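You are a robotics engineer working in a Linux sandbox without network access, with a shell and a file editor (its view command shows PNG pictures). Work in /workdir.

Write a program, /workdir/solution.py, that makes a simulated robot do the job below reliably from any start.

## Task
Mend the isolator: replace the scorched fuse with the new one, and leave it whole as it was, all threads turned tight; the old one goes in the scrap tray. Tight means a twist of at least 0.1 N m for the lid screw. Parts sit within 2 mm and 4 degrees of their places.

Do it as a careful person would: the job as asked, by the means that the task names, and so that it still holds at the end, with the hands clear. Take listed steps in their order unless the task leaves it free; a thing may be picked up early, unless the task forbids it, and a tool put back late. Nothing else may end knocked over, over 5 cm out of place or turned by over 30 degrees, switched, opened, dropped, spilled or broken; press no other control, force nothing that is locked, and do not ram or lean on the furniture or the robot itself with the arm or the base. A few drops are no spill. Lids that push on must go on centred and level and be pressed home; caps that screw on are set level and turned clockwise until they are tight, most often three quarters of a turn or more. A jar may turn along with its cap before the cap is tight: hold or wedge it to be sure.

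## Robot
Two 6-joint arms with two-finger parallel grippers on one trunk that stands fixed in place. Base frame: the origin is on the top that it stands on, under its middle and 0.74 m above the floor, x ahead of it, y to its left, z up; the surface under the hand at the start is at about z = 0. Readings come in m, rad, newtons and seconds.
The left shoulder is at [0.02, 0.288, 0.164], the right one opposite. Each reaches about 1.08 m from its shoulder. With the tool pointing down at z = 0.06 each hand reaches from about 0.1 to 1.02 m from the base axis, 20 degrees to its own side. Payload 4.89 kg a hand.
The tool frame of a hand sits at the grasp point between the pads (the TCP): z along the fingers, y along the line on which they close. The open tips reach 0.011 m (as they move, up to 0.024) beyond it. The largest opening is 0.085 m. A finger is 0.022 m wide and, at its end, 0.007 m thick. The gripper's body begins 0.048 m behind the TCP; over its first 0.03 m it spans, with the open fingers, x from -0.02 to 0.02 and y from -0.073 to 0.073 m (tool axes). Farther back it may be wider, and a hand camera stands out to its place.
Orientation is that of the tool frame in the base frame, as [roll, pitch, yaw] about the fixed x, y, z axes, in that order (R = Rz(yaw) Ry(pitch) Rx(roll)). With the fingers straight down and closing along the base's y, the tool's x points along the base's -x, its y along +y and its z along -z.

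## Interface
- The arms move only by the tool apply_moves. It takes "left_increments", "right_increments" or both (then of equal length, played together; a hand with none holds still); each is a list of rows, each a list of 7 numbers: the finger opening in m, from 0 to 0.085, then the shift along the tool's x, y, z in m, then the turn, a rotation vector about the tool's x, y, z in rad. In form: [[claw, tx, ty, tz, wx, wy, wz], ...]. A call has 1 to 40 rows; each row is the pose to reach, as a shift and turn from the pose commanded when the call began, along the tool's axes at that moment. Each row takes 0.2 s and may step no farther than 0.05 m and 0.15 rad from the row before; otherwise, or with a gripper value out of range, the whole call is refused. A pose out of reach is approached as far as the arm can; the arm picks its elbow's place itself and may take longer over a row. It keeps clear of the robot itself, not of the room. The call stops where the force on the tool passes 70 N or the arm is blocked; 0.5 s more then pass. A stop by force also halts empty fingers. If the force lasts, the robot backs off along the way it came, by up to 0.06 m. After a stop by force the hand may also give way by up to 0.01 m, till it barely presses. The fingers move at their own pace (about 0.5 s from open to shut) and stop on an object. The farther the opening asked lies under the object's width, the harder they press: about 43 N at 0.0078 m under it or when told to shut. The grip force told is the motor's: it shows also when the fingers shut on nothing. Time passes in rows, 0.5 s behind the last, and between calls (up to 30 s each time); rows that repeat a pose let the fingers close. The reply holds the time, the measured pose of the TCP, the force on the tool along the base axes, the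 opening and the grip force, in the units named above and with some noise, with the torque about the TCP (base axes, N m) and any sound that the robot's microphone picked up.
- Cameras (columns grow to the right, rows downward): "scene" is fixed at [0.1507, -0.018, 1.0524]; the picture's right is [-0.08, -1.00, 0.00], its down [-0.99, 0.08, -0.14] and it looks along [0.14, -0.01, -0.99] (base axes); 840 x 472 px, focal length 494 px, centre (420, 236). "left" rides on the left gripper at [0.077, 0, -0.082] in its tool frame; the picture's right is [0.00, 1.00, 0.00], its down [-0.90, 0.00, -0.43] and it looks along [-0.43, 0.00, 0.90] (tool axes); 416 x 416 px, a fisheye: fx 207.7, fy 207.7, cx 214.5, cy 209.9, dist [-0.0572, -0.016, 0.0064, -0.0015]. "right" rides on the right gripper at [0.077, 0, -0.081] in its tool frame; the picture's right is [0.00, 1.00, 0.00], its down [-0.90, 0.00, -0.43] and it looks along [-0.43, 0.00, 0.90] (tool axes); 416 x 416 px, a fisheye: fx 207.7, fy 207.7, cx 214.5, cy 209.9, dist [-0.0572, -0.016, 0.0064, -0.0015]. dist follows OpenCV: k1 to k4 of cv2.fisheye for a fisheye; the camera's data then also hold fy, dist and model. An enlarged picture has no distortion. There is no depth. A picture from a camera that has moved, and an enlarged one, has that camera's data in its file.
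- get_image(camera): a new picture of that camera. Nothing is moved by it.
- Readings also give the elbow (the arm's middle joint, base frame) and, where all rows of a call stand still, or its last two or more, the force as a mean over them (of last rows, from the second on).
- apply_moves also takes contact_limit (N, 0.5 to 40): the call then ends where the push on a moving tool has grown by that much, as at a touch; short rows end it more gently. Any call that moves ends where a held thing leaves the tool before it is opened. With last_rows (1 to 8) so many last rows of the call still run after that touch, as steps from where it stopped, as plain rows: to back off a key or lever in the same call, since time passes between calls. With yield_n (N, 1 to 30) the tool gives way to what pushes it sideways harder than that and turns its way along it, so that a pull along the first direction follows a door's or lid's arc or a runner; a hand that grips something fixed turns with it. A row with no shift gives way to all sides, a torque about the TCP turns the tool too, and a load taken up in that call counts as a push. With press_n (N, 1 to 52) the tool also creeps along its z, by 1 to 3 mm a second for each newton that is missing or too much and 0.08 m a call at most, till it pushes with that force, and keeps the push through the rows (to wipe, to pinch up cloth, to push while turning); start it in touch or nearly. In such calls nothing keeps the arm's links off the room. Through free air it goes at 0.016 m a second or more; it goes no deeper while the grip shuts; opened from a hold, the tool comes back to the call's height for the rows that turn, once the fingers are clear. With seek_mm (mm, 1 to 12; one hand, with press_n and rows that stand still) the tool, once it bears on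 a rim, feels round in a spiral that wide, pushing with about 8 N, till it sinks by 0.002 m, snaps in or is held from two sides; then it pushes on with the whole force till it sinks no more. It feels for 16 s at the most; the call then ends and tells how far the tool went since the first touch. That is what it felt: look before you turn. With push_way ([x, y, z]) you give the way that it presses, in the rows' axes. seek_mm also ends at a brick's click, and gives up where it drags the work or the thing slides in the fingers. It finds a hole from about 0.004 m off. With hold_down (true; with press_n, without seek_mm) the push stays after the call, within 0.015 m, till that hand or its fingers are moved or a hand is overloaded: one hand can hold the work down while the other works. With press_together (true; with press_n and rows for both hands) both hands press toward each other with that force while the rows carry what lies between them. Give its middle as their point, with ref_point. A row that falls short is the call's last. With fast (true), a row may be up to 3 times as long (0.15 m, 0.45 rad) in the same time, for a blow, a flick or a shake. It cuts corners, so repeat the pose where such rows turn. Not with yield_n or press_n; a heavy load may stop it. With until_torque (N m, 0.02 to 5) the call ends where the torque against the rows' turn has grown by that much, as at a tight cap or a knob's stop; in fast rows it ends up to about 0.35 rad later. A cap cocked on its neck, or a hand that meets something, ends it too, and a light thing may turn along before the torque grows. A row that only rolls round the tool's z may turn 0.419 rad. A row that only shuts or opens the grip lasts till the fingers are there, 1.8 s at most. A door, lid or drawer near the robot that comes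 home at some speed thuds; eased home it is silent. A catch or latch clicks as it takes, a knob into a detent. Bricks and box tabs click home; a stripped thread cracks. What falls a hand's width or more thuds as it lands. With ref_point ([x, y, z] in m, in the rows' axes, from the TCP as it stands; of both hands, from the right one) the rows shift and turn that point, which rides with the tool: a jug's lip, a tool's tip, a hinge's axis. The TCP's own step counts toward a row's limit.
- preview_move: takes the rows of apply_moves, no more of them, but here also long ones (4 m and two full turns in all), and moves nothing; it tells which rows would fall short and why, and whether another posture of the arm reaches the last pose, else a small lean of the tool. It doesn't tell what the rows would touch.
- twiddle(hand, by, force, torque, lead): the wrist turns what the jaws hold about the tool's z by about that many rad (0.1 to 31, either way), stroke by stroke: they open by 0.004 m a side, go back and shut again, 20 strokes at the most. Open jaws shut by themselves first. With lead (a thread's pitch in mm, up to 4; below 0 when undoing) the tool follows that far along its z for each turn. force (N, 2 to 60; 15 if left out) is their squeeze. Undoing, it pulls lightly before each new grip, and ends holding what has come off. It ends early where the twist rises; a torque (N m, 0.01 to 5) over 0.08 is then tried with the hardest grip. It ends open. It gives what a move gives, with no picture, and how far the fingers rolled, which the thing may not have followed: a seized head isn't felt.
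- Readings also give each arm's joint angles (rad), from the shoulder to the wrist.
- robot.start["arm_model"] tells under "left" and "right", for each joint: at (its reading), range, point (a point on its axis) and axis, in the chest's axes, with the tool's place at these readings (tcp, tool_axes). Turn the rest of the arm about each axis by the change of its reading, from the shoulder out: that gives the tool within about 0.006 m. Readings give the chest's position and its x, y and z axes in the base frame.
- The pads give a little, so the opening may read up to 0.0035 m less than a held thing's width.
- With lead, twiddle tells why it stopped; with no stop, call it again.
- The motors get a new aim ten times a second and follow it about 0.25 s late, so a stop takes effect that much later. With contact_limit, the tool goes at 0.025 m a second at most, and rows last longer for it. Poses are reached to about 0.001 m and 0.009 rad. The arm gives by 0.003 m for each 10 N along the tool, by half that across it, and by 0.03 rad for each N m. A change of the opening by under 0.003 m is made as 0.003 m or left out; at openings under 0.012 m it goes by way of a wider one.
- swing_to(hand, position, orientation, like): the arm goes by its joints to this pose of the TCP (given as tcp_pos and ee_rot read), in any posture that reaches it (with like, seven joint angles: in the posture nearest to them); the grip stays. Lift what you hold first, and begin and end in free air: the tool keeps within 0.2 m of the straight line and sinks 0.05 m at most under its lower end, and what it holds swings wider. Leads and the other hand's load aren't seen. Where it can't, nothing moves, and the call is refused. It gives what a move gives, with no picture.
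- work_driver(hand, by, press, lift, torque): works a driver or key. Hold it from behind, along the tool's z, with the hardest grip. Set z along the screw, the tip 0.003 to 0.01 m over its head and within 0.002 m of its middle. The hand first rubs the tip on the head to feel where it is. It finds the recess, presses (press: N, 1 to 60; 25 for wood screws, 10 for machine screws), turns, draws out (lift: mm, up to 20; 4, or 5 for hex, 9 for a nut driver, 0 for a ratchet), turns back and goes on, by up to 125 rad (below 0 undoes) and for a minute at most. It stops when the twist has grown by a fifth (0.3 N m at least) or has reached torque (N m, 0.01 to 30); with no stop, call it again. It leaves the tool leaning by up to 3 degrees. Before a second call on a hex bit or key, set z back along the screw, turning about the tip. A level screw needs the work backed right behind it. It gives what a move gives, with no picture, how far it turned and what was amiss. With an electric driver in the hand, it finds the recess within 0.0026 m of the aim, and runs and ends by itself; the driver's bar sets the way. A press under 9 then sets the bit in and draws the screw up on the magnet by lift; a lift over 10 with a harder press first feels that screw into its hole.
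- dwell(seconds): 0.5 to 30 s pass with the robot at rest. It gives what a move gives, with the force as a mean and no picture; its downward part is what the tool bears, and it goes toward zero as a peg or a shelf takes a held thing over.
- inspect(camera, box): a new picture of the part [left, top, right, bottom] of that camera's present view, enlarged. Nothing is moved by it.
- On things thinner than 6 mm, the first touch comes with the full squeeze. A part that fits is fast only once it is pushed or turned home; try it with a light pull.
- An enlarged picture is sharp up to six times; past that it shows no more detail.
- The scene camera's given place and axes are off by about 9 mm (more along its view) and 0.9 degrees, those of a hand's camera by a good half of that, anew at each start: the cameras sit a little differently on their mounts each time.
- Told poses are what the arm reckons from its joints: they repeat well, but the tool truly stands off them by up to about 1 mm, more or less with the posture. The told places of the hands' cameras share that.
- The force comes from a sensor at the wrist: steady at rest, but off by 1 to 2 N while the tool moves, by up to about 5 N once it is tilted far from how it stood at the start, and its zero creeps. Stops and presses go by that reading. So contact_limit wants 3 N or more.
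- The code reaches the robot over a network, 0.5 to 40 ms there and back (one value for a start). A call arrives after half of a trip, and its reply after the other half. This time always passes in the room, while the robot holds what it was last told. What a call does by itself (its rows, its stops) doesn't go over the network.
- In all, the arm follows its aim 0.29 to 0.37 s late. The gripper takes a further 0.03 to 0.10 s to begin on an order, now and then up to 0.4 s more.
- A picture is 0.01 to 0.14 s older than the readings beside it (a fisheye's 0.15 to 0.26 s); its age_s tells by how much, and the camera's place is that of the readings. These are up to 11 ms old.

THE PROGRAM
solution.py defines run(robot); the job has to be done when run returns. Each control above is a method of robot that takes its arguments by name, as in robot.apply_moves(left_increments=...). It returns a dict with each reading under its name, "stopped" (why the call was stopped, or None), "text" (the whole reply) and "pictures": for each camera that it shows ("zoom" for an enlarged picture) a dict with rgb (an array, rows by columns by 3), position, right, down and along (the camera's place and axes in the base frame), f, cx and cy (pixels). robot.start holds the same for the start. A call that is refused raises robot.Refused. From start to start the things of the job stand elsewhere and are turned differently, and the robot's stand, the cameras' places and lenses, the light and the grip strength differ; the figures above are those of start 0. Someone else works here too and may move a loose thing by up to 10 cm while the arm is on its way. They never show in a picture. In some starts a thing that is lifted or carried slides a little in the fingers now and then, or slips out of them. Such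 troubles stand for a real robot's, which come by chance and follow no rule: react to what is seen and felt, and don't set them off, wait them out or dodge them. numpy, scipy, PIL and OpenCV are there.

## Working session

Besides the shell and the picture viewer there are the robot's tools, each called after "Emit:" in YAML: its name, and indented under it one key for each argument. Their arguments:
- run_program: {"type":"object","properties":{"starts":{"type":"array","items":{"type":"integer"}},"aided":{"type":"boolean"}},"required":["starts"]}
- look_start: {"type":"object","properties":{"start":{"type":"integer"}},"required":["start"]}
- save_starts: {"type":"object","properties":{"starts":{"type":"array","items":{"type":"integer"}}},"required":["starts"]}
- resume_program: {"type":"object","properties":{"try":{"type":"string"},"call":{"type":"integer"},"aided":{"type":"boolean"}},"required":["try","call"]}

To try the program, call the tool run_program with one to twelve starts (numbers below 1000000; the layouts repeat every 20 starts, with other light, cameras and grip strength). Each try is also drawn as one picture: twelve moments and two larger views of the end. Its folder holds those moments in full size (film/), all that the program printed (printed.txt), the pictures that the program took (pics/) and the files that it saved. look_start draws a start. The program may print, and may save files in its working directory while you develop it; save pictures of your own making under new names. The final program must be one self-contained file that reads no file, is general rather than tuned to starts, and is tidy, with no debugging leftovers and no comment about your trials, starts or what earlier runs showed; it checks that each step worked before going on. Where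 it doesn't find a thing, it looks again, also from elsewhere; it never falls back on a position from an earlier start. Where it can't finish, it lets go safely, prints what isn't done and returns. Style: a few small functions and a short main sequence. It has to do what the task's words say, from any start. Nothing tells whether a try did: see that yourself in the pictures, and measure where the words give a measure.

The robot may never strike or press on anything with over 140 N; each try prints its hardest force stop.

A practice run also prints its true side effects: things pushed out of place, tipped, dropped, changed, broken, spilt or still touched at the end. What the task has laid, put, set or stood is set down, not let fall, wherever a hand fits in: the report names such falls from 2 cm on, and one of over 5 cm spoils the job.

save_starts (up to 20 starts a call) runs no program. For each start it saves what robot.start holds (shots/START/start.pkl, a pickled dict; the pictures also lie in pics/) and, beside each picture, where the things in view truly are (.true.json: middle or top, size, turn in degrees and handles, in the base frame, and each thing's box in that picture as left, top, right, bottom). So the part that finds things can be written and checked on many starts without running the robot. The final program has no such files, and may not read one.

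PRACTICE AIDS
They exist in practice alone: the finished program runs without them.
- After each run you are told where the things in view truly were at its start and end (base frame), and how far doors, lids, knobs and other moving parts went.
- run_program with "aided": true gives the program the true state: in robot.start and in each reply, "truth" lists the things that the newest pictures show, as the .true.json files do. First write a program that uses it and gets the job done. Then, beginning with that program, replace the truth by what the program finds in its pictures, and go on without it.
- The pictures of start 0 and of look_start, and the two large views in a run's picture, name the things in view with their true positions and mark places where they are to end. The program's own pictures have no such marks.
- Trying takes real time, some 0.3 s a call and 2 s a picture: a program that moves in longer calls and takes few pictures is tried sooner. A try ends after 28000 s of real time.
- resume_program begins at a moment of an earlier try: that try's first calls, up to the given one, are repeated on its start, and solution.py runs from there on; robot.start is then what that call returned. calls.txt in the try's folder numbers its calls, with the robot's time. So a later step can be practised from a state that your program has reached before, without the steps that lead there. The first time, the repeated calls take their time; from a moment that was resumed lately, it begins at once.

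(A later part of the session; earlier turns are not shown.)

```bash
cd /workdir/dev && cat src/d_*.py src/e_*.py
```

```text
# ---------------------------------------------------------------- arms

def arm_shape(side, pose):
    """Swing angle, wrist roll and link spheres of the arm at a tool pose; None if out of reach."""
    base, z = np.array([0.06, -0.42 * side, 0.164]), pose[:3, 2]
    wrist = pose[:3, 3] - 0.242 * z
    dx, dy, _ = wrist - base
    if np.hypot(dx, dy) < 0.14:
        return None
    swing = np.arctan2(dy, dx) - side * np.arcsin(0.134 / np.hypot(dx, dy))
    out = np.array([np.cos(swing), np.sin(swing), 0])
    inward = side * np.cross(UP, out)
    link = -side * np.cross(inward, z)
    link /= max(norm(link), 1e-6)
    knuckle = wrist - 0.1 * link
    fore = knuckle - 0.127 * inward
    reach, rise = (fore - base) @ out, (fore - base)[2]
    span = np.hypot(reach, rise)
    if not 0.14 < span < 0.8:
        return None
    pitch = np.arctan2(rise, reach) + np.arccos((0.425 ** 2 + span ** 2 - 0.392 ** 2) / (0.85 * span))
    elbow = base + 0.425 * (np.cos(pitch) * out + np.sin(pitch) * UP)
    centres = np.vstack([np.linspace(base, elbow, 7) + 0.145 * inward, np.linspace(elbow, fore, 7), knuckle, wrist])
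    roll = np.arctan2(pose[:3, 0] @ np.cross(z, link), -pose[:3, 0] @ link)
    return swing, roll, np.c_[centres, np.full(len(centres), 0.065)]


GRIPPER = np.array([[0, 0.035, -0.06, 0.033], [0, -0.035, -0.06, 0.033], [0, 0, -0.11, 0.047],
                    [0, 0, -0.175, 0.05], [0.08, 0, -0.095, 0.032]])
POST = (at(0.02, 0, 0.5), np.array([0.05, 0.04, 0.5]))


def box_distance(points, pose, half):
    outside = np.abs(carry(inv(pose), points)) - half
    return norm(np.maximum(outside, 0), axis=1) + np.minimum(outside.max(axis=1), 0)


class Hand:
    """One arm with its gripper and camera."""

    def __init__(self, robot, name):
        self.robot, self.name = robot, name
        self.side = 1 if name == 'right' else -1
        self.claw = 0.085
        self.mount = np.eye(4)
        self.load, self.hold, self.bias, self.heard = None, np.eye(4), np.eye(4), ''
        self.read(robot.start)
        self.lens = robot.start['pictures'][name]
        self.camera = inv(self.pose) @ camera_pose(self.lens)

    def read(self, reply):
        self.pose = np.eye(4)
        self.pose[:3, :3] = Rotation.from_euler('xyz', reply[self.name + '_ee_rot']).as_matrix()
        self.pose[:3, 3] = reply[self.name + '_tcp_pos']
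        self.force = np.array(reply[self.name + '_ft_force'])
        self.moment = np.array(reply[self.name + '_moment'])
        self.gap = reply[self.name + '_finger_gap']
        self.stopped = reply['stopped']
        self.heard += ' '.join(line for line in reply['text'].splitlines() if 'heard' in line)

    @property
    def held(self):
        """The pose of the load."""
        return self.pose @ self.hold

    def extras(self):
        """Spheres for the fingers and the load, in the tool's frame."""
        balls = [[0, sign * (self.gap / 2 + 0.005), z, 0.013] for sign in (1, -1) for z in (0.011, -0.015)]
        if self.load:
            points = np.vstack([self.load.ring, self.load.bounds(), [0, 0, 0]])
            balls += list(np.c_[carry(self.hold, points), np.zeros(len(points))])
        return np.array(balls)

    def rows(self, poses):
        steps = [inv(self.pose) @ pose for pose in poses]
        return {self.name + '_increments': [[self.claw, *map(float, s[:3, 3]), *map(float, rotvec(s))] for s in steps]}

    def play(self, poses, **options):
        """Run through the poses, one row each; False if the call was stopped."""
        while poses:
            poses = [pose for pair in zip([self.pose] + poses, poses) for pose in line(*pair, 0.047)]
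            self.read(self.robot.apply_moves(**self.rows(poses[:20]), **options))
            poses = poses[20:]
            if self.load and self.gap < self.load.width(inv(self.hold)) - 0.006:
                raise Lost(f'the {self.load.name} slipped out of the fingers')
            if self.stopped:
                return False
        return True

    def slide(self, goal, step=0.04, rest=0, **options):
        return self.play(line(self.pose, goal, step) + [goal] * rest, **options)

    def jaws(self, opening):
        self.claw = opening
        self.play([self.pose] * 3)

    def press(self, force, goal=None, rows=6, **options):
        """Push straight down with that force."""
        way = [float(v) for v in -self.pose[2, :3]]
        self.play([self.pose if goal is None else goal] * rows, press_n=force, push_way=way, **options)

    def settle(self, goal, point=(0, 0, 0), within=0.0003):
        """Go to the goal and correct until a point that rides with the tool is in place."""
        for _ in range(4):
            self.slide(goal, rest=1)
            if norm(carry(goal, point) - carry(self.pose, point)) < within:
                break

    def wide(self):
        return Picture(self.robot.get_image(camera=self.name)['pictures'][self.name], self.pose, self.gap, self.mount)

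    def zoom(self, points):
        """An enlarged picture that takes in the points."""
        pixels = project(self.lens, carry(inv(self.pose @ self.camera @ self.mount), points))
        half, centre = np.clip(np.ptp(pixels, axis=0).max() / 2, 33, 120), len(self.lens['rgb']) / 2
        middle = np.clip((pixels.min(axis=0) + pixels.max(axis=0)) / 2, half, 2 * centre - 1 - half)
        while norm(np.abs(middle - centre) + half) > 1.08 * centre:
            middle += 0.05 * (centre - middle)
        reply = self.robot.inspect(camera=self.name, box=[int(v) for v in (*(middle - half), *(middle + half))])
        return Picture(reply['pictures']['zoom'], self.pose, self.gap, self.mount)

    def load_picture(self):
        """A picture of the load, and the tool's pose as the camera has it at this short range."""
        picture = self.zoom(carry(self.held, self.load.bounds(0.008)))
        LOG[-1].update(kind='gauge', part=self.load.name, guess=self.pose @ self.bias @ self.hold) #DEV
        return picture, self.pose @ self.bias

    def take_on(self, part, hold):
        """Note a load that has just been gripped, and how it looks while its hold is known."""
        self.load, self.hold = part, hold
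        picture, tool = self.load_picture()
        seen = fit(picture, part.patches, lambda n: tool @ at(*n) @ hold, np.full(3, 0.001))
        print('   bias', part.name, (inv(self.pose) @ seen @ inv(hold))[:3, 3] * 1e3, round(agreement(picture, part.patches, seen), 2)) #DEV
        if agreement(picture, part.patches, seen) > 0.55:
            self.bias = inv(self.pose) @ seen @ inv(hold)

    def gauge(self):
        """Look whether the load has slid or swivelled between the pads, and if so, measure how it sits now."""
        part, (picture, tool) = self.load, self.load_picture()
        pads, kept = tool @ at(z=0.008), tool @ self.hold

        def slid(pose, x, z, turn):
            return pads @ spin(0, turn, 0, (x, 0, z)) @ inv(pads) @ pose
        steps = np.arange(-6, 7)
        poses = np.array([slid(kept, 0.0015 * x, 0.002 * z, 0.03 * turn) for x in steps for z in steps for turn in steps])
        starts = kept, poses[sharpest(picture, part, poses)]
        poses = [kept] + [fit(picture, part.patches, lambda n: slid(start, *n), np.array([0.001, 0.001, 0.01])) for start in starts]
        scores = np.array([agreement(picture, part.patches, pose) for pose in poses])
        print('   gauge', part.name, scores.round(2), *[np.r_[(inv(tool) @ p - self.hold)[[0, 2], 3] * 1e3, np.degrees(rotvec(inv(kept) @ p)[:2].sum())].round(1) for p in poses[1:]]) #DEV
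        self.hold = inv(tool) @ poses[(scores - [0, 0.2, 0.25]).argmax()]


def line(start, goal, step=0.04):
    shift, turn = goal[:3, 3] - start[:3, 3], rotvec(inv(start) @ goal)
    count = int(max(norm(shift) / step, norm(turn) / 0.13)) + 1
    return [at(*shift * k) @ start @ spin(*turn * k) for k in np.arange(1, count + 1) / count]


def sweep(side, start, goal, curved):
    """Rows from start to goal, straight or round the arm's base, without winding up the wrist."""
    base = np.array([0.06, -0.42 * side])
    ends = [complex(*(pose[:2, 3] - base)) for pose in (start, goal)]
    (swing0, roll0, _), (swing1, roll1, _) = arm_shape(side, start), arm_shape(side, goal)
    yaw = swing1 - swing0 + roll1 - roll0
    yaw += wrap(heading(goal) - heading(start) - yaw)
    rest = rotvec(inv(at(yaw=yaw) @ start) @ goal)
    count = int(max(1.6 * norm(goal[:3, 3] - start[:3, 3]) / 0.045, (abs(yaw) + norm(rest)) / 0.125)) + 1
    poses = []
    for k in np.arange(1, count + 1) / count:
        point = ends[0] * (ends[1] / ends[0]) ** k if curved else ends[0] + (ends[1] - ends[0]) * k
        pose = at(yaw=yaw * k) @ start @ spin(*rest * k)
        pose[:3, 3] = *(base + [point.real, point.imag]), start[2, 3] + (goal[2, 3] - start[2, 3]) * k
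        poses.append(pose)
    return poses


# ---------------------------------------------------------------- the bench and the ways across it

HIGH = 0.37
REST = {'right': down(0.37, -0.3, HIGH), 'left': down(0.38, 0.47, HIGH)}


class Bench:
    """The two hands and what is known of the things before them."""

    def __init__(self, robot):
        self.right, self.left = Hand(robot, 'right'), Hand(robot, 'left')
        self.where, self.fitted = {}, {PLUG, LID, GUARD, OLD_FUSE}
        self.free = self.from_tall = np.ones(GRID.shape[:2], np.float32)

    def on_map(self, image, points):
        return sample(image, (points[..., 1::-1] - GRID[0, 0, 1::-1]) / 0.005)

    def survey(self):
        """Look over the whole mat; notes its free part and where the tall leaflet stands."""
        pictures = []
        for y in sorted((-0.45, -0.15, 0.15), reverse=bool(self.right.pose[1, 3] > -0.15)):
            self.travel(self.right, down(0.37, y, HIGH))
            pictures.append(self.right.wide())
        taken = np.uint8(np.max([picture.likeness('green', GRID, 0) for picture in pictures], axis=0) < 0.5)
        large = cv2.morphologyEx(taken, cv2.MORPH_OPEN, np.ones((35, 35), np.uint8))
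        tall = cv2.dilate(large, np.ones((9, 9), np.uint8)) * taken * (GRID[..., 0] > 0.37)
        self.free, self.from_tall = (0.005 * cv2.distanceTransform(np.uint8(1 - m), cv2.DIST_L2, 5) for m in (taken, tall))
        return pictures

    def clearance(self, hand, pose, ignore=(), moving=False):
        """The least distance of an arm from all else; on the move, its fingers and load count too."""
        shape = arm_shape(hand.side, pose)
        if shape is None:
            return -1.
        tool = np.vstack([GRIPPER, hand.extras()]) if moving else GRIPPER
        tool = np.c_[carry(pose, tool[:, :3]), tool[:, 3]]
        balls = np.vstack([tool, shape[2]])
        centres, radii = balls[:, :3], balls[:, 3]
        gaps = [centres[:, 2], box_distance(centres, *POST),
                np.maximum(self.on_map(self.from_tall, centres) + 0.15 * centres[:, 2] + (centres[:, 0] < 0.2), centres[:, 2] - 0.27)]
        gaps += [box_distance(centres, place @ at(*part.middle), part.half)
                 for part, place in self.where.items() if part not in ignore and part is not hand.load]
        other = self.left if hand is self.right else self.right
        others = np.vstack([np.c_[carry(other.pose, GRIPPER[:, :3]), GRIPPER[:, 3]], arm_shape(other.side, other.pose)[2]])
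        joints = 0.2 * (3.05 - abs(shape[1])), norm(centres[-1, :2] - [0.06, -0.42 * hand.side]) - 0.15
        return min((np.min(gaps, axis=0) - radii).min(), between(balls, others), between(tool, shape[2][:4]) - 0.025, *joints)

    def travel(self, hand, goal):
        """Go by the lowest way that is clear: up, across and down."""
        start, best = hand.pose, (-np.inf, None)
        if arm_shape(hand.side, goal) is None:
            raise Failed('a place is out of reach')
        wanted = min(0.02, *(self.clearance(hand, pose, moving=True) - 0.002 for pose in (start, goal)))
        lowest = max(start[2, 3], goal[2, 3])
        for level in [lowest] + [z for z in (0.17, 0.23, 0.3, HIGH, 0.45) if z > lowest]:
            over = [raised(pose, level - pose[2, 3]) for pose in (start, goal)]
            for curved in (False, True) if all(arm_shape(hand.side, pose) for pose in over) else ():
                rows = line(start, over[0]) + sweep(hand.side, *over, curved) + line(over[1], goal)
                room = min(wanted, *(self.clearance(hand, pose, moving=True) for pose in rows))
                if room > best[0] + 0.002:
                    best = room, rows
            if best[0] >= wanted - 0.002:
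                break
        if best[0] < 0.005: print('!! tight', round(best[0], 3), round(wanted, 3), goal[:3, 3]) #DEV
        if best[0] < -0.02 or not hand.play(best[1] + [goal]):
            raise Failed('the way is blocked')
        if norm(hand.pose[:3, 3] - goal[:3, 3]) > 0.003:
            print('!! short', (hand.pose - goal)[:3, 3] * 1e3) #DEV
            hand.slide(goal, rest=2, contact_limit=10)
        if norm(hand.pose[:3, 3] - goal[:3, 3]) > 0.005:
            raise Failed('the arm does not get there')

    def choose(self, hand, options, ignore=()):
        """Of options (cost, the tool poses it needs, value), the value of the best one with room for the arm."""
        rooms = np.array([min(self.clearance(hand, pose, ignore) for pose in poses) for _, poses, _ in options])
        best = np.argmax(40 * np.minimum(rooms, 0.03) - 5 * (rooms < 0) - [cost for cost, _, _ in options])
        if rooms[best] < 0.01: print('!! choose', rooms[best].round(3), options[best][1][0][:3, 3]) #DEV
        if rooms[best] < -0.012:
            raise Failed('there is no room for the arm')
        return options[best][2]


def between(balls, others):
    return (norm(balls[:, None, :3] - others[:, :3], axis=2) - balls[:, 3:] - others[:, 3]).min()
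```

```bash
cd /workdir/dev && cat src/f_*.py src/g_*.py src/h_*.py; cat mk.sh t_common.py t_res.py t5.py pr.sh
```

```text
# ---------------------------------------------------------------- finding things

def note(bench, part, pose):
    """Record where a part rests; what is fitted in it goes along."""
    if part is LID and LID in bench.fitted:
        part, pose = BOX, pose @ inv(LID.home)
    if part is DOCK:
        part, bench.where[DRIVER] = BLOCK, pose @ DRIVER.home
    bench.where[part] = pose
    if part is BOX:
        bench.where.update({inner: pose @ inner.home for inner in bench.fitted})


def landmark(bench, part):
    """What to look at to locate a part, and where that was seen last."""
    if part is BOX or part in bench.fitted:
        part = LID if LID in bench.fitted else BOX
    return part, bench.where.get(part)


def unmasked(hand, picture):
    """The picture without what the hand holds."""
    for _, points in hand.load.patches if hand.load else ():
        picture.cover(carry(hand.held, 1.1 * points - 0.1 * points.mean(axis=0)))
    return picture


def sight(bench, part):
    """Measure a resting part from where the right hand is; False if it is not about where it was."""
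    hand, (mark, guess) = bench.right, landmark(bench, part)
    picture = unmasked(hand, hand.zoom(carry(guess, mark.bounds(0.012))))
    if mark is NEW_FUSE and (inv(guess) @ picture.told)[0, 3] > 0:
        guess = guess @ at(yaw=np.pi)
    LOG[-1].update(kind='sight', part=mark.name, guess=guess, load=hand.load and hand.load.name, held=hand.held) #DEV
    pose = locate(picture, mark, guess, 0.012, tilt=0.02 if mark is DRIVER else 1e-5)
    print('   sight', mark.name, (pose - guess)[:2, 3] * 1e3, np.round([np.degrees(wrap(heading(pose) - heading(guess))), search(picture, mark, pose[None])[0], agreement(picture, mark.patches, pose)], 2)) #DEV
    if search(picture, mark, pose[None])[0] < 0.25 or agreement(picture, mark.patches, pose) < 0.45:
        return False
    note(bench, mark, pose)
    return True


def spot(bench, part, pictures):
    """Search whole pictures for a part; False if none shows it."""
    mark, last = landmark(bench, part)
    if mark in (DRIVER, BLOCK) and bench.right.load is not DRIVER:
        mark = DOCK
    height = LID.home[2, 3] if mark in bench.fitted else 0
    pose, score = detect([unmasked(bench.right, picture) for picture in pictures], mark, height)
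    print('   spot', mark.name, None if pose is None else (pose[:3, 3], np.degrees(heading(pose))), score) #DEV
    if score < 0.55:
        return False
    if mark.period < 2 * np.pi and np.cos(heading(pose) - (-np.pi / 2 if last is None else heading(last))) < 0:
        pose = pose @ at(yaw=np.pi)
    note(bench, mark, pose)
    return True


def seek(bench, part, pictures=None):
    """Look for a part in the pictures or round the hand, then over the whole mat."""
    if not spot(bench, part, pictures or [bench.right.wide()]) and not spot(bench, part, bench.survey()):
        raise Failed(f'the {part.name} is not to be seen')


def visit(bench, part, view):
    """Bring the right hand to the pose that view() gives for the part's place, and measure the part from there."""
    for _ in range(5):
        place = bench.where[part]
        bench.travel(bench.right, view(place))
        if not sight(bench, part):
            seek(bench, part)
        elif apart(place, bench.where[part]) < 0.008:
            return bench.where[part]
    raise Failed(f'the {part.name} is not to be made out')


def measure_camera(bench):
    """Find how the right camera sits on its mount, from four sides of the lid."""
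    hand = bench.right
    for _ in range(3):
        pictures = bench.survey()
        for part in (LID, DRIVER):
            seek(bench, part, pictures)
        lid, views = bench.where[LID], []
        for roll, z, side, ahead in ((2.4, 0.19, 0, 0.02), (0.8, 0.3, 0.12, 0), (-0.8, 0.3, -0.12, 0), (-2.4, 0.19, 0, 0.02)):
            yaw = arm_shape(1, down(*lid[:2, 3], z))[0] + roll
            poses = [at(*lid[:2, 3], z + extra, yaw) @ down(ahead, side * sign, 0) for extra in (0, 0.06, 0.12) for sign in (1, -1)]
            bench.travel(hand, bench.choose(hand, [(3 * pose[2, 3], [pose], pose) for pose in poses]))
            views.append(hand.zoom(carry(lid, LID.ring)))
        mount, lid, error = calibrate(views, LID, lid)
        print('   cal', np.degrees(rotvec(mount)), mount[:3, 3] * 1e3, error) #DEV
        if error < 0.6:
            hand.mount = mount
            return note(bench, LID, lid)
    raise Failed('the camera could not be measured in')


def get_ready(bench):
    for hand in (bench.left, bench.right):
        hand.slide(raised(hand.pose, HIGH - hand.pose[2, 3]))
    bench.travel(bench.left, REST['left'])
    measure_camera(bench)
    pictures = bench.survey()
    for part in (DRIVER, TRAY, NEW_FUSE):
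        seek(bench, part, pictures)


# ---------------------------------------------------------------- taking and placing

def strain(pose):
    """How far from an easy posture a pose of the right hand is."""
    shape = arm_shape(1, pose)
    return 0.1 * abs(shape[1] if shape else np.pi) + 2 * (1 + pose[2, 2])


def skew(grip):
    """How far the closing jaws turn the part."""
    return wrap(4 * heading(grip)) / 4


def plain(part, grip):
    """Whether a part that is held so can go into its place."""
    return part is DRIVER or abs(grip[:3, 0] @ part.grips[0][:3, 0]) > 0.97


def best_grip(bench, part, place):
    """The grip that leaves the arm room here and in the isolator, with the camera away from the left hand."""
    places = [place, raised(place, 0.08)] + ([bench.where[BOX] @ part.home] if part in (LID, GUARD, PLUG) else [])
    options = []
    for grip in part.grips:
        cost = strain(place @ grip) + abs(skew(grip)) + 0.7 * (not plain(part, grip)) + 0.3 * (place @ grip)[1, 0] * (part is OLD_FUSE)
        if plain(part, grip) or part not in bench.fitted:
            options.append((cost, [place @ grip @ at(z=-0.11)] + [each @ grip for each in places], grip))
    return bench.choose(bench.right, options, [part])


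def best_place(bench, places, ignore=()):
    """Of places for the load, the one that suits the arm best."""
    tool = inv(bench.right.hold)
    return bench.choose(bench.right, [(strain(place @ tool), [place @ tool], place) for place in places], ignore)


def grasp(bench, part):
    """Close the right hand on a part."""
    hand = bench.right
    for _ in range(4):
        hand.claw = part.opening(part.grips[0])
        place = visit(bench, part, lambda place: place @ best_grip(bench, part, place) @ at(z=-0.11))
        grip = best_grip(bench, part, place)
        goal = place @ grip
        if norm(rotvec(inv(hand.pose) @ goal)) > 0.5:
            continue
        hand.claw = part.opening(grip)
        hand.settle(goal @ at(z=-0.035 - 0.025 * (part is DRIVER)))
        if hand.slide(goal, step=0.005, rest=1, contact_limit=6):
            hand.jaws(0)
            st(hand, 'grasp') #DEV
            if abs(hand.gap - part.width(grip)) < 0.003:
                shift = (inv(hand.pose) @ goal)[:3, 3]
                return hand.take_on(part, at(shift[0], 0, shift[2]) @ inv(grip) @ at(yaw=skew(grip)))
            hand.jaws(part.opening(grip))
        hand.slide(hand.pose @ at(z=-0.06))
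    raise Failed(f'the {part.name} could not be gripped')


def release(bench):
    """Let go of the load where it rests, and rise."""
    hand = bench.right
    part, hand.load = hand.load, None
    hand.jaws(part.opening(inv(hand.hold)))
    hand.slide(hand.pose @ at(z=-0.07), step=0.02)


def hold_down(bench):
    """Press the isolator on the bench with the left hand's fingertips."""
    hand, box = bench.left, bench.where[BOX]
    spots = [at(-0.028, 0, 0.072)] if LID in bench.fitted else [at(yaw=end) @ at(-0.094, 0, 0.052) for end in (0, np.pi)]
    poses = [(abs(yaw), box @ place @ down(0, 0, 0.003, yaw, -0.6) @ at(z=-0.024)) for place in spots for yaw in np.arange(-3, 4) * 0.4]
    goal = bench.choose(hand, [(0.3 * cost, [pose, raised(pose, 0.02) @ at(z=-0.1)], pose) for cost, pose in poses], [BOX, *bench.fitted])
    hand.jaws(0)
    bench.travel(hand, raised(goal, 0.02) @ at(z=-0.1))
    hand.slide(raised(goal, 0.02))
    hand.slide(raised(goal, -0.012), step=0.004, contact_limit=5)
    st(hand, 'hold touch'); print('   ', (hand.pose - goal)[:3, 3] * 1e3) #DEV
    if not hand.stopped or hand.pose[2, 3] > goal[2, 3] + 0.008:
        raise Failed('the isolator could not be held down')
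    hand.press(45, hold_down=True)


def withdraw_left(bench):
    hand = bench.left
    hand.slide(raised(hand.pose, 0.03), step=0.01)
    hand.slide(hand.pose @ at(z=-0.1))
    bench.travel(hand, REST['left'])


def take(bench, part):
    """Pick a part up; the isolator is held down against one that sits tight in it."""
    hand = bench.right
    grasp(bench, part)
    clear = raised(hand.pose, 0.018)
    if part in bench.fitted and not hand.slide(clear, step=0.002, contact_limit=7):
        if part is LID:
            raise Failed('the lid is still held by a screw')
        hold_down(bench)
        freed = hand.slide(clear, step=0.002)
        withdraw_left(bench)
        if not freed:
            raise Failed(f'the {part.name} does not come out')
    bench.fitted.discard(part)
    hand.slide(raised(clear, 0.065 if part is DRIVER else 0.035), step=0.02)


def lower(bench, place, lead=0., push=0):
    """Set the load at a place; gives how far above it the load came to rest."""
    hand = bench.right
    bench.travel(hand, raised(place, lead + 0.05) @ inv(hand.hold))
    hand.gauge()
    if not hand.slide(raised(place, lead + 0.008) @ inv(hand.hold), step=0.005, contact_limit=5):
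        return hand.held[2, 3] - place[2, 3]
    hand.settle(raised(place, lead + 0.004) @ inv(hand.hold), hand.hold[:3, 3])
    print('   settled', (hand.held - place)[:3, 3] * 1e3) #DEV
    hand.slide(raised(place, -0.004) @ inv(hand.hold), step=0.003, contact_limit=4)
    print('   touched', (hand.held - place)[:3, 3] * 1e3, hand.force) #DEV
    if push:
        hand.press(8)
        print('   pressed', (hand.held - place)[:3, 3] * 1e3, hand.force) #DEV
        if push > 8 and hand.held[2, 3] < place[2, 3] + lead - 0.003:
            hand.press(push, rows=10)
            print('   pushed', (hand.held - place)[:3, 3] * 1e3, hand.force) #DEV
    return hand.held[2, 3] - place[2, 3]


def free_place(bench):
    """A bare place on the mat for the load, near the isolator."""
    hand, part = bench.right, bench.right.load
    free = bench.free
    for other, place in bench.where.items():
        if other is not part:
            ground = GRID.reshape(-1, 3) + UP * place[2, 3]
            free = np.minimum(free, box_distance(ground, place, other.half + UP).reshape(free.shape))
    poses = spread(GRID[36:136:4, 12:228:4].reshape(-1, 3), [at(yaw=heading(hand.held) + turn) for turn in (0, 0.6, -0.6)])
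    footprint = np.array([(x, y, 0) for x in np.linspace(-1, 1, 13) for y in np.linspace(-1, 1, 7)]) * part.half
    room = bench.on_map(np.float32(free), placed(poses, footprint)).min(axis=1)
    cost = 2 * norm(poses[:, :2, 3] - bench.where[BOX][:2, 3], axis=1) - 15 * np.minimum(room, 0.035)
    grips = [inv(hand.hold)] + part.grips[:not plain(part, inv(hand.hold))]
    options = [(cost[k], [poses[k] @ grip for grip in grips], poses[k]) for k in np.argsort(cost) if room[k] > 0.02]
    if not options:
        raise Failed(f'there is no free place for the {part.name}')
    return bench.choose(hand, options[:600:2])


def park(bench):
    """Set the load down on the mat."""
    hand = bench.right
    for _ in range(3):
        place = free_place(bench)
        if lower(bench, place, 0.01) < 0.004:
            bench.where[hand.load] = place
            return release(bench)
        hand.slide(raised(hand.pose, 0.04))
        bench.free[norm(GRID - place[:3, 3], axis=2) < 0.06] = 0
    raise Failed(f'the {hand.load.name} could not be set down')


def remove(bench, part):
    take(bench, part)
    park(bench)


def scrap_old_fuse(bench):
    hand = bench.right
    take(bench, OLD_FUSE)

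    def inside(tray):
        return best_place(bench, [tray @ at(0, 0, 0.004, yaw) for yaw in np.arange(4) * np.pi / 2], [TRAY])
    place = inside(visit(bench, TRAY, lambda tray: raised(inside(tray), 0.13) @ inv(hand.hold)))
    if abs(lower(bench, place, 0.01)) > 0.005:
        raise Failed('the scorched fuse does not reach the bottom of the tray')
    bench.where[OLD_FUSE] = place
    release(bench)


def install(bench, part):
    """Put a part in its place in the isolator; one that had to be taken at a slant is laid down and taken again."""
    hand = bench.right
    for _ in range(4):
        visit(bench, BOX, lambda box: raised(box @ best_grip(bench, LID, box), 0.14))
        take(bench, part)
        if not plain(part, inv(hand.hold)):
            park(bench)
            continue
        place = bench.where[BOX] @ part.home
        if part is NEW_FUSE:
            place = best_place(bench, [place, place @ at(yaw=np.pi)], [BOX])
        for _ in range(2):
            hand.heard = ''
            height = lower(bench, place, part.lead, part.push)
            if height < (0.002 if part.push <= 8 or 'snap' in hand.heard else -0.0015):
                bench.fitted.add(part)
                note(bench, BOX, bench.where[BOX])
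                return release(bench)
            hand.slide(raised(place, part.lead + 0.03) @ inv(hand.hold), step=0.01)
        park(bench)
    raise Failed(f'the {part.name} does not go home')


# ---------------------------------------------------------------- the screwdriver

def set_way(bench, inward):
    """Push the driver's bar over with a left finger: its green end in to drive in, its red end to drive out."""
    right, left = bench.right, bench.left
    bench.travel(right, at(0.3, -0.1, 0.135, np.pi / 2) @ inv(right.hold))
    right.gauge()
    right.slide(at(0.3, -0.1, 0.135, np.pi / 2) @ inv(right.hold))
    astride = down(0.3, -0.1, 0.232, -np.pi / 2, -1.0) @ at(z=-0.005)
    left.claw = 0.085
    bench.travel(left, astride @ at(z=-0.15))
    if left.slide(astride, contact_limit=5):
        left.slide(at(x=0.023 if inward else -0.023) @ astride, step=0.002, rest=1, contact_limit=9)
        st(left, 'bar') #DEV
        left.slide(astride)
    left.slide(astride @ at(z=-0.15))
    bench.travel(left, REST['left'])


def dock_place(bench, block):
    tool = inv(bench.right.hold)
    return bench.choose(bench.right, [(-yaw, [block @ at(z=z, yaw=yaw) @ tool for z in (0.006, 0.1)], block @ at(yaw=yaw))
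                                      for yaw in (0, -0.3)])


def find_tip(bench, part, point):
    """Feel and see where the bit's tip is, at a point on top of a part, and measure the part from the same place."""
    hand = bench.right

    def upright(pose):
        if part is BLOCK:
            return dock_place(bench, pose) @ at(*point)
        return best_place(bench, [at(*carry(pose, point), yaw) for yaw in np.arange(12) * np.pi / 6])
    place = upright(visit(bench, part, lambda pose: raised(upright(pose), 0.03) @ inv(hand.hold)))
    hand.gauge()
    hand.slide(raised(place, 0.01) @ inv(hand.hold))
    if hand.slide(raised(place, -0.01) @ inv(hand.hold), step=0.003, contact_limit=3.5):
        raise Failed(f'the bit does not meet the {part.name}')
    print('   tip touch', (hand.held - place)[:3, 3] * 1e3) #DEV
    hand.hold = hand.hold @ at(z=place[2, 3] - hand.held[2, 3])
    hand.slide(raised(hand.pose, 0.006), rest=1)
    picture = hand.zoom(carry(hand.held, post(0.015, (0, 0.02))))
    picture.cover(carry(hand.held, post(0.006, (0.045, 0.1))))
    LOG[-1].update(kind='tip', guess=hand.held) #DEV
    seen = fit(picture, BIT, lambda n: hand.held @ at(z=0.19) @ spin(*n, 0) @ at(z=-0.19), np.array([0.02, 0.02]), 0.004)
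    print('   tip', (seen - hand.held)[:3, 3] * 1e3, round(agreement(picture, BIT, seen), 2)) #DEV
    hand.hold = inv(hand.pose) @ seen
    sight(bench, part)


def run_screw(hand, screw, inward):
    """Press the bit on a screw, which runs the motor; True once the screw is tight, or free."""
    hand.slide(raised(hand.pose, 0.007))
    hand.slide(raised(screw, 0.012) @ inv(hand.hold), rest=1)
    hand.slide(screw @ inv(hand.hold), step=0.003, contact_limit=3.5)
    heights, done, hand.heard = [hand.held[2, 3] - screw[2, 3]], False, ''
    print('   touch', (hand.held - screw)[:3, 3] * 1e3) #DEV
    while not done and len(heights) < 14:
        engaged = heights[-1] < 0.0068 if inward else min(heights) < 0.0032
        if not engaged and len(heights) > 5:
            break
        search_round = (0, 0), (0, 0), (1, 0), (-1, 0), (0, 1), (0, -1)
        miss = (screw - hand.held)[:2, 3] + 0.0012 * np.array(search_round[len(heights)]) if not engaged else (0, 0)
        hand.press(10, at(*miss) @ hand.pose, rows=3)
        heights.append(hand.held[2, 3] - screw[2, 3])
        print('   run', (hand.held - screw)[:3, 3] * 1e3, hand.force, hand.moment) #DEV
        if inward:
            done = heights[-1] < 0.0025 and 'click' in hand.heard
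        else:
            done = len(heights) > 3 and heights[-1] > min(heights) + 0.002 and heights[-1] < heights[-3] + 0.0003
    hand.slide(raised(hand.pose, 0.025), step=0.005)
    return done


def stow_driver(bench):
    hand = bench.right
    for _ in range(3):
        find_tip(bench, BLOCK, (-0.02, 0, 0.07))
        block = dock_place(bench, bench.where[BLOCK])
        hand.settle(raised(block, 0.076) @ inv(hand.hold), hand.hold[:3, 3], 0.0005)
        hand.slide(raised(block, 0.007) @ inv(hand.hold), step=0.005, contact_limit=8)
        print('   stow', (hand.held - block)[:3, 3] * 1e3, hand.force) #DEV
        if hand.held[2, 3] < 0.011:
            bench.where[DRIVER] = block @ DRIVER.home
            return release(bench)
        hand.slide(raised(block, 0.1) @ inv(hand.hold), step=0.01)
    raise Failed('the screwdriver does not go into its block')


def work_screws(bench, inward):
    """Tighten or undo both lid screws; undone, they stay in the lid's holes."""
    take(bench, DRIVER)
    set_way(bench, inward)
    for end in (1, -1):
        for attempt in range(4):
            find_tip(bench, BOX, (end * 0.075, 0, 0.056))
            if run_screw(bench.right, at(*carry(bench.where[BOX], (end * 0.088, 0, 0.056)), heading(bench.right.held)), inward):
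                break
            if attempt == 1:
                set_way(bench, inward)
        else:
            raise Failed('a lid screw does not turn')
    stow_driver(bench)


# ---------------------------------------------------------------- the job

STEPS = (('find the things', get_ready),
         ('pull the plug', remove, PLUG),
         ('undo the lid screws', work_screws, False),
         ('take the lid off', remove, LID),
         ('take the guard off', remove, GUARD),
         ('put the scorched fuse in the scrap tray', scrap_old_fuse),
         ('press the new fuse in', install, NEW_FUSE),
         ('put the guard back', install, GUARD),
         ('put the lid back', install, LID),
         ('tighten the lid screws', work_screws, True),
         ('press the plug home', install, PLUG))


def run(robot):
    bench = Bench(robot)
    for index, (name, step, *arguments) in enumerate(STEPS):
        step(bench, *arguments)
    bench.travel(bench.right, REST['right'])
#!/bin/bash
# mk.sh test : src/*.py + t_common.py + test -> solution.py ; mk.sh alone : final (without #DEV lines)
cd /workdir/dev
if [ -z "$1" ]; then cat src/*.py | grep -v '#DEV' > ../solution.py; else cat src/*.py t_common.py t_res.py $1.py > ../solution.py; fi
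python3 -m py_compile ../solution.py


import pickle, sys, traceback
np.set_printoptions(precision=4, suppress=True, linewidth=200)
LOG=[]; TRUTH={}; TAG=['']
class Spy:
    def __init__(s,robot): s.r=robot; s.start=robot.start; s.Refused=robot.Refused; s.note(robot.start); s.t=0; s.n=0
    def note(s,r):
        if r.get('truth'):
            for n in {t['name'] for t in r['truth']}: TRUTH[n]=[t for t in r['truth'] if t['name']==n]
            s.last=r['truth']
    def __getattr__(s,n):
        f=getattr(s.r,n)
        def g(**k):
            r=f(**k); s.n+=1; s.t=r.get('time',s.t)
            if n in('get_image','inspect'): s.note(r)
            extra=[l for l in r['text'].split('\n') if not l.startswith(('left_','right_','chest','time','left joints allow','right joints allow','hardest press','stops so far'))]
            if 'leant' in r['text'] or 'passed its limit' in r['text']: print('!! HIT',s.n,TAG[0])
            if n not in('get_image','inspect','preview_move') and extra: print(f'   [{s.n} t{s.t:.0f}]',' | '.join(e.replace('the force on the tool changed by as much as was asked','CONTACT').split('; the commanded pose')[0][:300] for e in extra))
            return r
        return g
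_init=Picture.__init__
def _pinit(s,data,hand_pose,gap,mount):
    _init(s,data,hand_pose,gap,mount)
    LOG.append(dict(tag=TAG[0],pic=dict(data,rgb=cv2.imencode('.png',data['rgb'])[1].tobytes()),pose=hand_pose.copy(),gap=gap,mount=mount.copy(),truth=getattr(SPY,'last',None)))
Picture.__init__=_pinit
def tag(t): TAG[0]=t
def tpose(n,z=0,k=0): t=TRUTH[n][k]; return at(*t['centre'][:2],z,np.radians(t['yaw']))
def tshow(*names):
    print('      T',[(t['name'][:12],t.get('centre'),t.get('yaw'),t.get('tilt'),t.get('now')) for t in SPY.last if any(n in t['name'] for n in names)])
def st(h,t=''): print(f'{t:12s} [{SPY.n} t{SPY.t:.0f}] {h.name[0]} p{h.pose[:3,3]} F{h.force} M{h.moment} gap {h.gap}')
def run(robot):
    global SPY
    SPY=Spy(robot)
    import contextlib, io
    out=io.StringIO()
    with contextlib.redirect_stdout(out):
        try: main(SPY)
        except Exception: traceback.print_exc(file=sys.stdout)
    open('out.txt','w').write(out.getvalue()); pickle.dump(LOG,open('log.pkl','wb'))
    L=out.getvalue().split('\n'); print([l for l in L if l.startswith('==')][-1:], [l[3:60] for l in L if l.startswith('!!')][:5], L[-2][:200])
def resumed(robot,claw=0.):
    robot.start=dict(robot.start); robot.start['pictures']={n:robot.get_image(camera=n)['pictures'][n] for n in('left','right')}
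    b=Bench(robot); b.right.claw=claw; return b
def ortho_(m): 
    m=np.array(m,float); m[:3,:3]=Rotation.from_matrix(m[:3,:3]).as_matrix(); return m
def main(robot):
    b=Bench(robot)
    for index,(name,step,*args) in enumerate(STEPS):
        print('==',name,SPY.n,round(SPY.t)); tag(name); step(b,*args)
    b.travel(b.right,REST['right']); print('== done',SPY.n,round(SPY.t))
#!/bin/bash
f=/workdir/runs/$1/out.txt; [ -f $f ] || f=/workdir/runs/$1/printed.txt
sed -e 's/np.float64//g' -e 's/; the commanded pose now.*//' -e 's/stopped in row [0-9]* //' $f | grep -v 'hand): CONTACT$' | cut -c1-${2:-150}
```

```bash
cd /workdir/dev && ./pr.sh 031_start11 220 | sed -n '/== put the scorched/,$p' | head -150
```

```text
== put the scorched fuse in the scrap tray 168 275
   sight isolator [-0.4276 -0.1715] [0.02 0.83 0.88]
grasp        [176 t287] r p[ 0.2299 -0.0762  0.0433] F[1.2 0.2 1. ] M[0.05 0.03 0.02] gap 0.0218
   bias scorched fuse [ 0.8691 -2.0391  0.3192] 0.04
hold touch   [183 t299] l p[ 0.1959 -0.0087  0.078 ] F[0.1 1.5 5.7] M[ 0.25  0.13 -0.03] gap 0.0
    [-0.1398 -0.6189  3.1919]
   sight scrap tray [1.7406 2.5006] [-0.35  0.78  0.46]
   gauge scorched fuse [0.48 0.57 0.5 ] [-2.8  2.7  4.7] [-0.  -0.6 -1. ]
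   settled [-0.3312 -0.4776 14.4967]
   touched [-0.4145  0.4317  0.0999] [ 1.  -0.8  0.1]
== press the new fuse in 202 330
   sight isolator [-0.5214 -0.1786] [0.03 0.91 0.88]
!! choose -0.011 [ 0.4475 -0.3552  0.1365]
   sight new fuse [0.2308 4.2957] [2.4  0.83 0.92]
!! choose -0.01 [ 0.4478 -0.3509  0.1365]
!! HIT 211 press the new fuse in
   [211 t344] the right forearm leant on something, up to 16 N
!! HIT 212 press the new fuse in
   [212 t345] the right forearm leant on something, up to 4 N
grasp        [212 t345] r p[ 0.4477 -0.3503  0.026 ] F[ 0.6 -0.6  0.2] M[ 0.09  0.08 -0.01] gap 0.0218
   bias new fuse [-0.3121  0.5785  0.4069] 0.86
   gauge new fuse [0.58 0.69 0.36] [-1.   0.8  0.2] [ 9.  -8.   5.1]
   settled [-0.0094  0.53   16.6005]
   touched [-0.3094 -0.17   10.5005] [0.4 0.5 0.1]
   pressed [0.4539 0.7881 7.3021] [-0.9  1.3  6.9]
   [224 t363] heard: snap
   pushed [ 0.6381  0.947  -2.0966] [-9.6 -6.4 46.8]
== put the guard back 226 367
!! choose 0.01 [ 0.2393 -0.0944  0.145 ]
   sight isolator [0.5717 0.3101] [0.03 0.9  0.9 ]
   sight guard [-0.3106 -0.0226] [-0.04  0.67  0.97]
   sight guard [-3.3183  7.6412] [6.82 0.31 0.07]
   spot guard (array([0.507, 0.147, 0.   ]), (115.99999999999999)) 0.9565653596067847
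   sight guard [-0.1538 -2.7258] [2.73 0.72 0.97]
grasp        [247 t392] r p[0.5071 0.1439 0.0255] F[ 0.5 -0.8  2.8] M[ 0.14  0.06 -0.01] gap 0.0439
   bias guard [-0.6098  0.2795  0.5164] 0.89
   gauge guard [0.24 0.87 0.87] [ 0.5  0.3 -0.1] [ 0.5  0.2 -0.1]
   settled [-0.2525 -0.1408 15.9487]
   touched [-0.0525  0.0592 -0.1513] [ 1.5 -0.4  1.4]
   pressed [ 0.3827  0.5499 -0.2513] [-0.9 -4.  16.6]
== put the lid back 259 410
   sight isolator [0.3137 0.3401] [-0.05  0.92  0.91]
   sight lid [1.6725 0.5504] [-0.06  0.8   0.79]
grasp        [269 t422] r p[ 0.4064 -0.0607  0.0348] F[ 1.4 -0.7  0.4] M[0.1 0.2 0. ] gap 0.0119
   bias lid [-0.5025  0.6128 -0.3529] 0.95
   gauge lid [0.87 0.87 0.87] [-0.   0.3 -0.3] [-0.   0.3 -0.3]
   settled [ 0.1763  0.1977 17.9202]
   touched [ 0.0701 -0.1751  2.0719] [ 1.   0.3 -1.2]
   pressed [-0.0644  0.3286 -0.0006] [ 0.2 -2.7  8.2]
== tighten the lid screws 282 441
   sight screwdriver [0.9872 0.2367] [10.98  0.96  0.84]
grasp        [289 t457] r p[ 0.2666 -0.4779  0.1994] F[0.7 0.2 0.2] M[-0.01  0.08 -0.05] gap 0.0422
   bias screwdriver [-0.2617  0.4551  1.4995] 0.93
   gauge screwdriver [0.93 0.93 0.93] [0.4 0.5 0.1] [ 3.6 -1.6  1.6]
bar          [299 t484] l p[ 0.3232 -0.0958  0.2341] F[-1.5  1.2  7.1] M[ 0.72  0.09 -0.13] gap 0.0853
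   sight lid [-0.6989  1.1702] [-0.24  0.77  0.94]
   gauge screwdriver [0.93 0.93 0.93] [ 0.4 -0.   0.1] [ 3.  -2.   1.3]
   tip touch [ 0.084  -0.3427  0.5143]
   tip [ 0.4118 -0.228   0.0021] 0.79
   sight lid [ 0.2854 -0.1883] [-0.03  0.75  0.96]
   touch [0.01   0.3176 5.8847]
   run [0.2861 0.0128 5.5846] [ 0.3 -0.5  5.2] [-0.1   0.27  0.03]
   run [0.0795 0.3052 4.7909] [-0.2  0.3  6. ] [-0.15  0.17 -0.12]
   run [0.2543 0.0996 4.7902] [-0.2 -0.1  6.7] [-0.12  0.21 -0.28]
   run [ 0.3386 -0.0483  4.79  ] [-0.1 -0.8  6.2] [-0.02  0.19 -0.18]
   run [0.1989 0.1827 4.7909] [-0.1  0.9  6.5] [-0.14  0.25 -0.69]
   run [0.2104 0.1691 4.7909] [ 0.4 -0.5  6.9] [ 0.02  0.3  -0.63]
   run [0.2008 0.1804 4.7909] [ 0.6 -1.2  6.7] [ 0.04  0.32 -0.36]
   run [ 0.2054 -0.0047  4.8   ] [1.  0.2 8.6] [ 0.02  0.21 -0.73]
   run [0.0241 0.3571 4.7953] [-0.2  0.4  8.3] [ 0.01  0.25 -1.02]
   [324 t515] heard: click
   run [0.4046 0.2735 4.8028] [-0.9  1.7  8.9] [-0.03  0.24 -1.25]
   run [0.5545 0.0984 4.7962] [-0.6  0.8  6.4] [-0.05  0.22 -1.09]
   run [0.6379 0.1271 4.8005] [-0.8  1.7  7.9] [-0.05  0.17 -1.11]
   run [0.4147 0.1954 4.7945] [-0.2  0.4  8.2] [-0.08  0.21 -1.07]
   sight lid [0.0581 0.524 ] [0.44 0.76 0.95]
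   gauge screwdriver [0.93 0.93 0.93] [-0.1 -0.   0. ] [ 3.3 -2.5  1.6]
   tip touch [-1.218  -0.1595 -0.3231]
   tip [-0.482   0.6002  0.0029] 0.72
   sight lid [ 0.0869 -0.1891] [-0.01  0.76  0.98]
   touch [0.4768 0.4257 6.0162]
   run [0.4768 0.6257 5.8162] [-0.4  0.   5.8] [-0.01  0.23  0.  ]
   run [0.8131 0.818  5.7226] [0.3 0.2 6.6] [-0.04  0.29 -0.01]
   run [0.8131 0.718  5.7226] [-0.1 -0.2  6.6] [-0.03  0.34  0.01]
   run [0.5405 0.7202 5.7234] [0.3 0.7 8.6] [ 0.06  0.36 -0.02]
   run [0.7419 0.8422 5.7228] [0.6 0.1 6. ] [0.03 0.33 0.01]
   run [1.0781 1.1345 5.73  ] [1.3 0.2 8.1] [-0.08  0.33  0.01]
   run [0.9642 0.6597 5.73  ] [0.6 0.4 8.6] [0.03 0.36 0.01]
   run [1.0619 0.8628 5.73  ] [ 0.8 -0.2  6.4] [0.03 0.3  0.02]
   run [0.7292 0.6898 5.7225] [1.  0.2 5.9] [-0.03  0.31  0.01]
   run [0.7292 0.6898 5.8225] [ 0.6 -0.2  6.7] [0.   0.37 0.02]
   run [0.9769 0.9122 5.8305] [0.3 0.1 6.5] [0.05 0.27 0.01]
   run [0.9769 0.9122 5.8305] [0.2 0.4 6.2] [ 0.02  0.23 -0.02]
   run [0.6236 0.7731 5.8229] [-0.5 -0.1  6.4] [0.03 0.2  0.  ]
   gauge screwdriver [0.93 0.93 0.93] [ 0.3 -0.1  0.1] [ 3.4 -2.2  1.6]
bar          [360 t567] l p[ 0.3227 -0.0948  0.2352] F[-0.9  1.6  5.8] M[ 0.58  0.11 -0.19] gap 0.0853
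   sight lid [-0.1417 -0.0154] [-0.01  0.76  0.92]
   gauge screwdriver [0.93 0.93 0.93] [ 0.2 -0.3  0.1] [ 2.8 -2.2  1.3]
   tip touch [0.4492 1.7337 0.3249]
   tip [-0.2304  0.0343  0.0004] 0.75
   sight lid [-0.2079 -0.054 ] [0.01 0.74 0.96]
   touch [0.2771 0.6484 5.6912]
   run [1.0617 0.722  5.612 ] [ 1.6 -0.3  4.3] [0.04 0.06 0.01]
   run [1.1869 1.0274 5.5115] [-0.1 -0.8  8.8] [0.02 0.44 0.02]
   run [1.0869 1.1274 5.5115] [ 1.  -0.5  7.7] [0.08 0.21 0.03]
   run [1.0168 1.2221 5.5243] [1.2 0.2 7.2] [0.13 0.09 0.01]
   run [1.0802 1.1291 5.5156] [1.  0.2 6.8] [0.1  0.06 0.  ]
   run [0.9119 1.1326 5.5116] [1.1 0.  5. ] [0.08 0.17 0.03]
   run [0.7761 1.0711 5.5117] [ 1.4 -1.   7.6] [0.13 0.08 0.07]
   run [0.8119 0.8326 5.5116] [0.9 1.8 7.9] [ 0.05  0.09 -0.06]
   run [0.607  0.8431 5.6005] [0.6 1.4 5.2] [ 0.01  0.1  -0.06]
   run [0.6119 0.9326 5.6116] [1.4 0.8 6.1] [0.14 0.12 0.  ]
   run [0.5137 0.5414 5.5972] [0.5 0.7 5.5] [ 0.02  0.06 -0.03]
   run [0.2753 0.7396 5.604 ] [1.1 0.8 5.9] [ 0.07  0.1  -0.01]
   run [0.7503 0.7344 5.6039] [0.8 0.7 5.8] [ 0.04  0.1  -0.03]
   sight lid [0.1919 0.2302] [0.06 0.78 0.91]
   gauge screwdriver [0.93 0.93 0.93] [ 0.2 -0.6  0.1] [ 3.5 -3.5  1.6]
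   tip touch [ 0.6376 -1.3006 -0.009 ]
   tip [ 0.8039 -0.0941  0.004 ] 0.61
   sight lid [-0.0221 -0.0899] [-0.06  0.75  0.97]
   touch [0.4898 0.5085 5.9021]
   run [1.4018 0.495  5.4085] [ 1.6 -1.2  7.8] [0.05 0.21 0.07]
   run [0.9018 0.695  5.3085] [ 2.1 -0.9  7.5] [-0.01  0.19  0.05]
   run [0.8268 0.9008 4.6094] [ 0.8 -0.7  7. ] [0.02 0.19 0.02]
   run [1.1018 0.595  4.6085] [ 0.9 -0.9  6.9] [0.05 0.15 0.04]
   run [0.4898 0.7085 4.6021] [ 0.9 -0.5  6.7] [-0.04  0.13  0.01]
   run [0.4898 0.8085 4.6021] [ 0.7 -0.8  6.8] [0.05 0.17 0.02]
   run [0.8268 0.9008 4.6094] [ 1.2 -0.7  7.2] [0.03 0.22 0.04]
   run [1.0018 0.595  4.6085] [ 1.1 -0.6  6.9] [-0.02  0.13  0.02]
   run [0.4898 0.7085 4.6021] [ 0.7 -0.8  7. ] [0.02 0.16 0.04]
   run [0.4898 0.7085 4.6021] [ 0.6 -0.4  7.1] [0.01 0.18 0.02]
   run [0.8268 0.9008 4.6094] [ 1.  -0.6  7.1] [0.01 0.2  0.03]
   run [0.4898 0.7085 4.6021] [ 0.8 -0.9  6.5] [0.03 0.12 0.03]
   run [0.4898 0.7085 4.6021] [ 1.1 -0.6  7. ] [-0.01  0.21  0.03]
Traceback (most recent call last):
  File "solution.py", line 1132, in run
    try: main(SPY)
         ~~~~^^^^^
  File "solution.py", line 1144, in main
    print('==',name,SPY.n,round(SPY.t)); tag(name); step(b,*args)
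                                                    ~~~~^^^^^^^^^
  File "solution.py", line 1071, in work_screws
    raise Failed('a lid screw does not turn')
<run_path>.Failed: a lid screw does not turn
```

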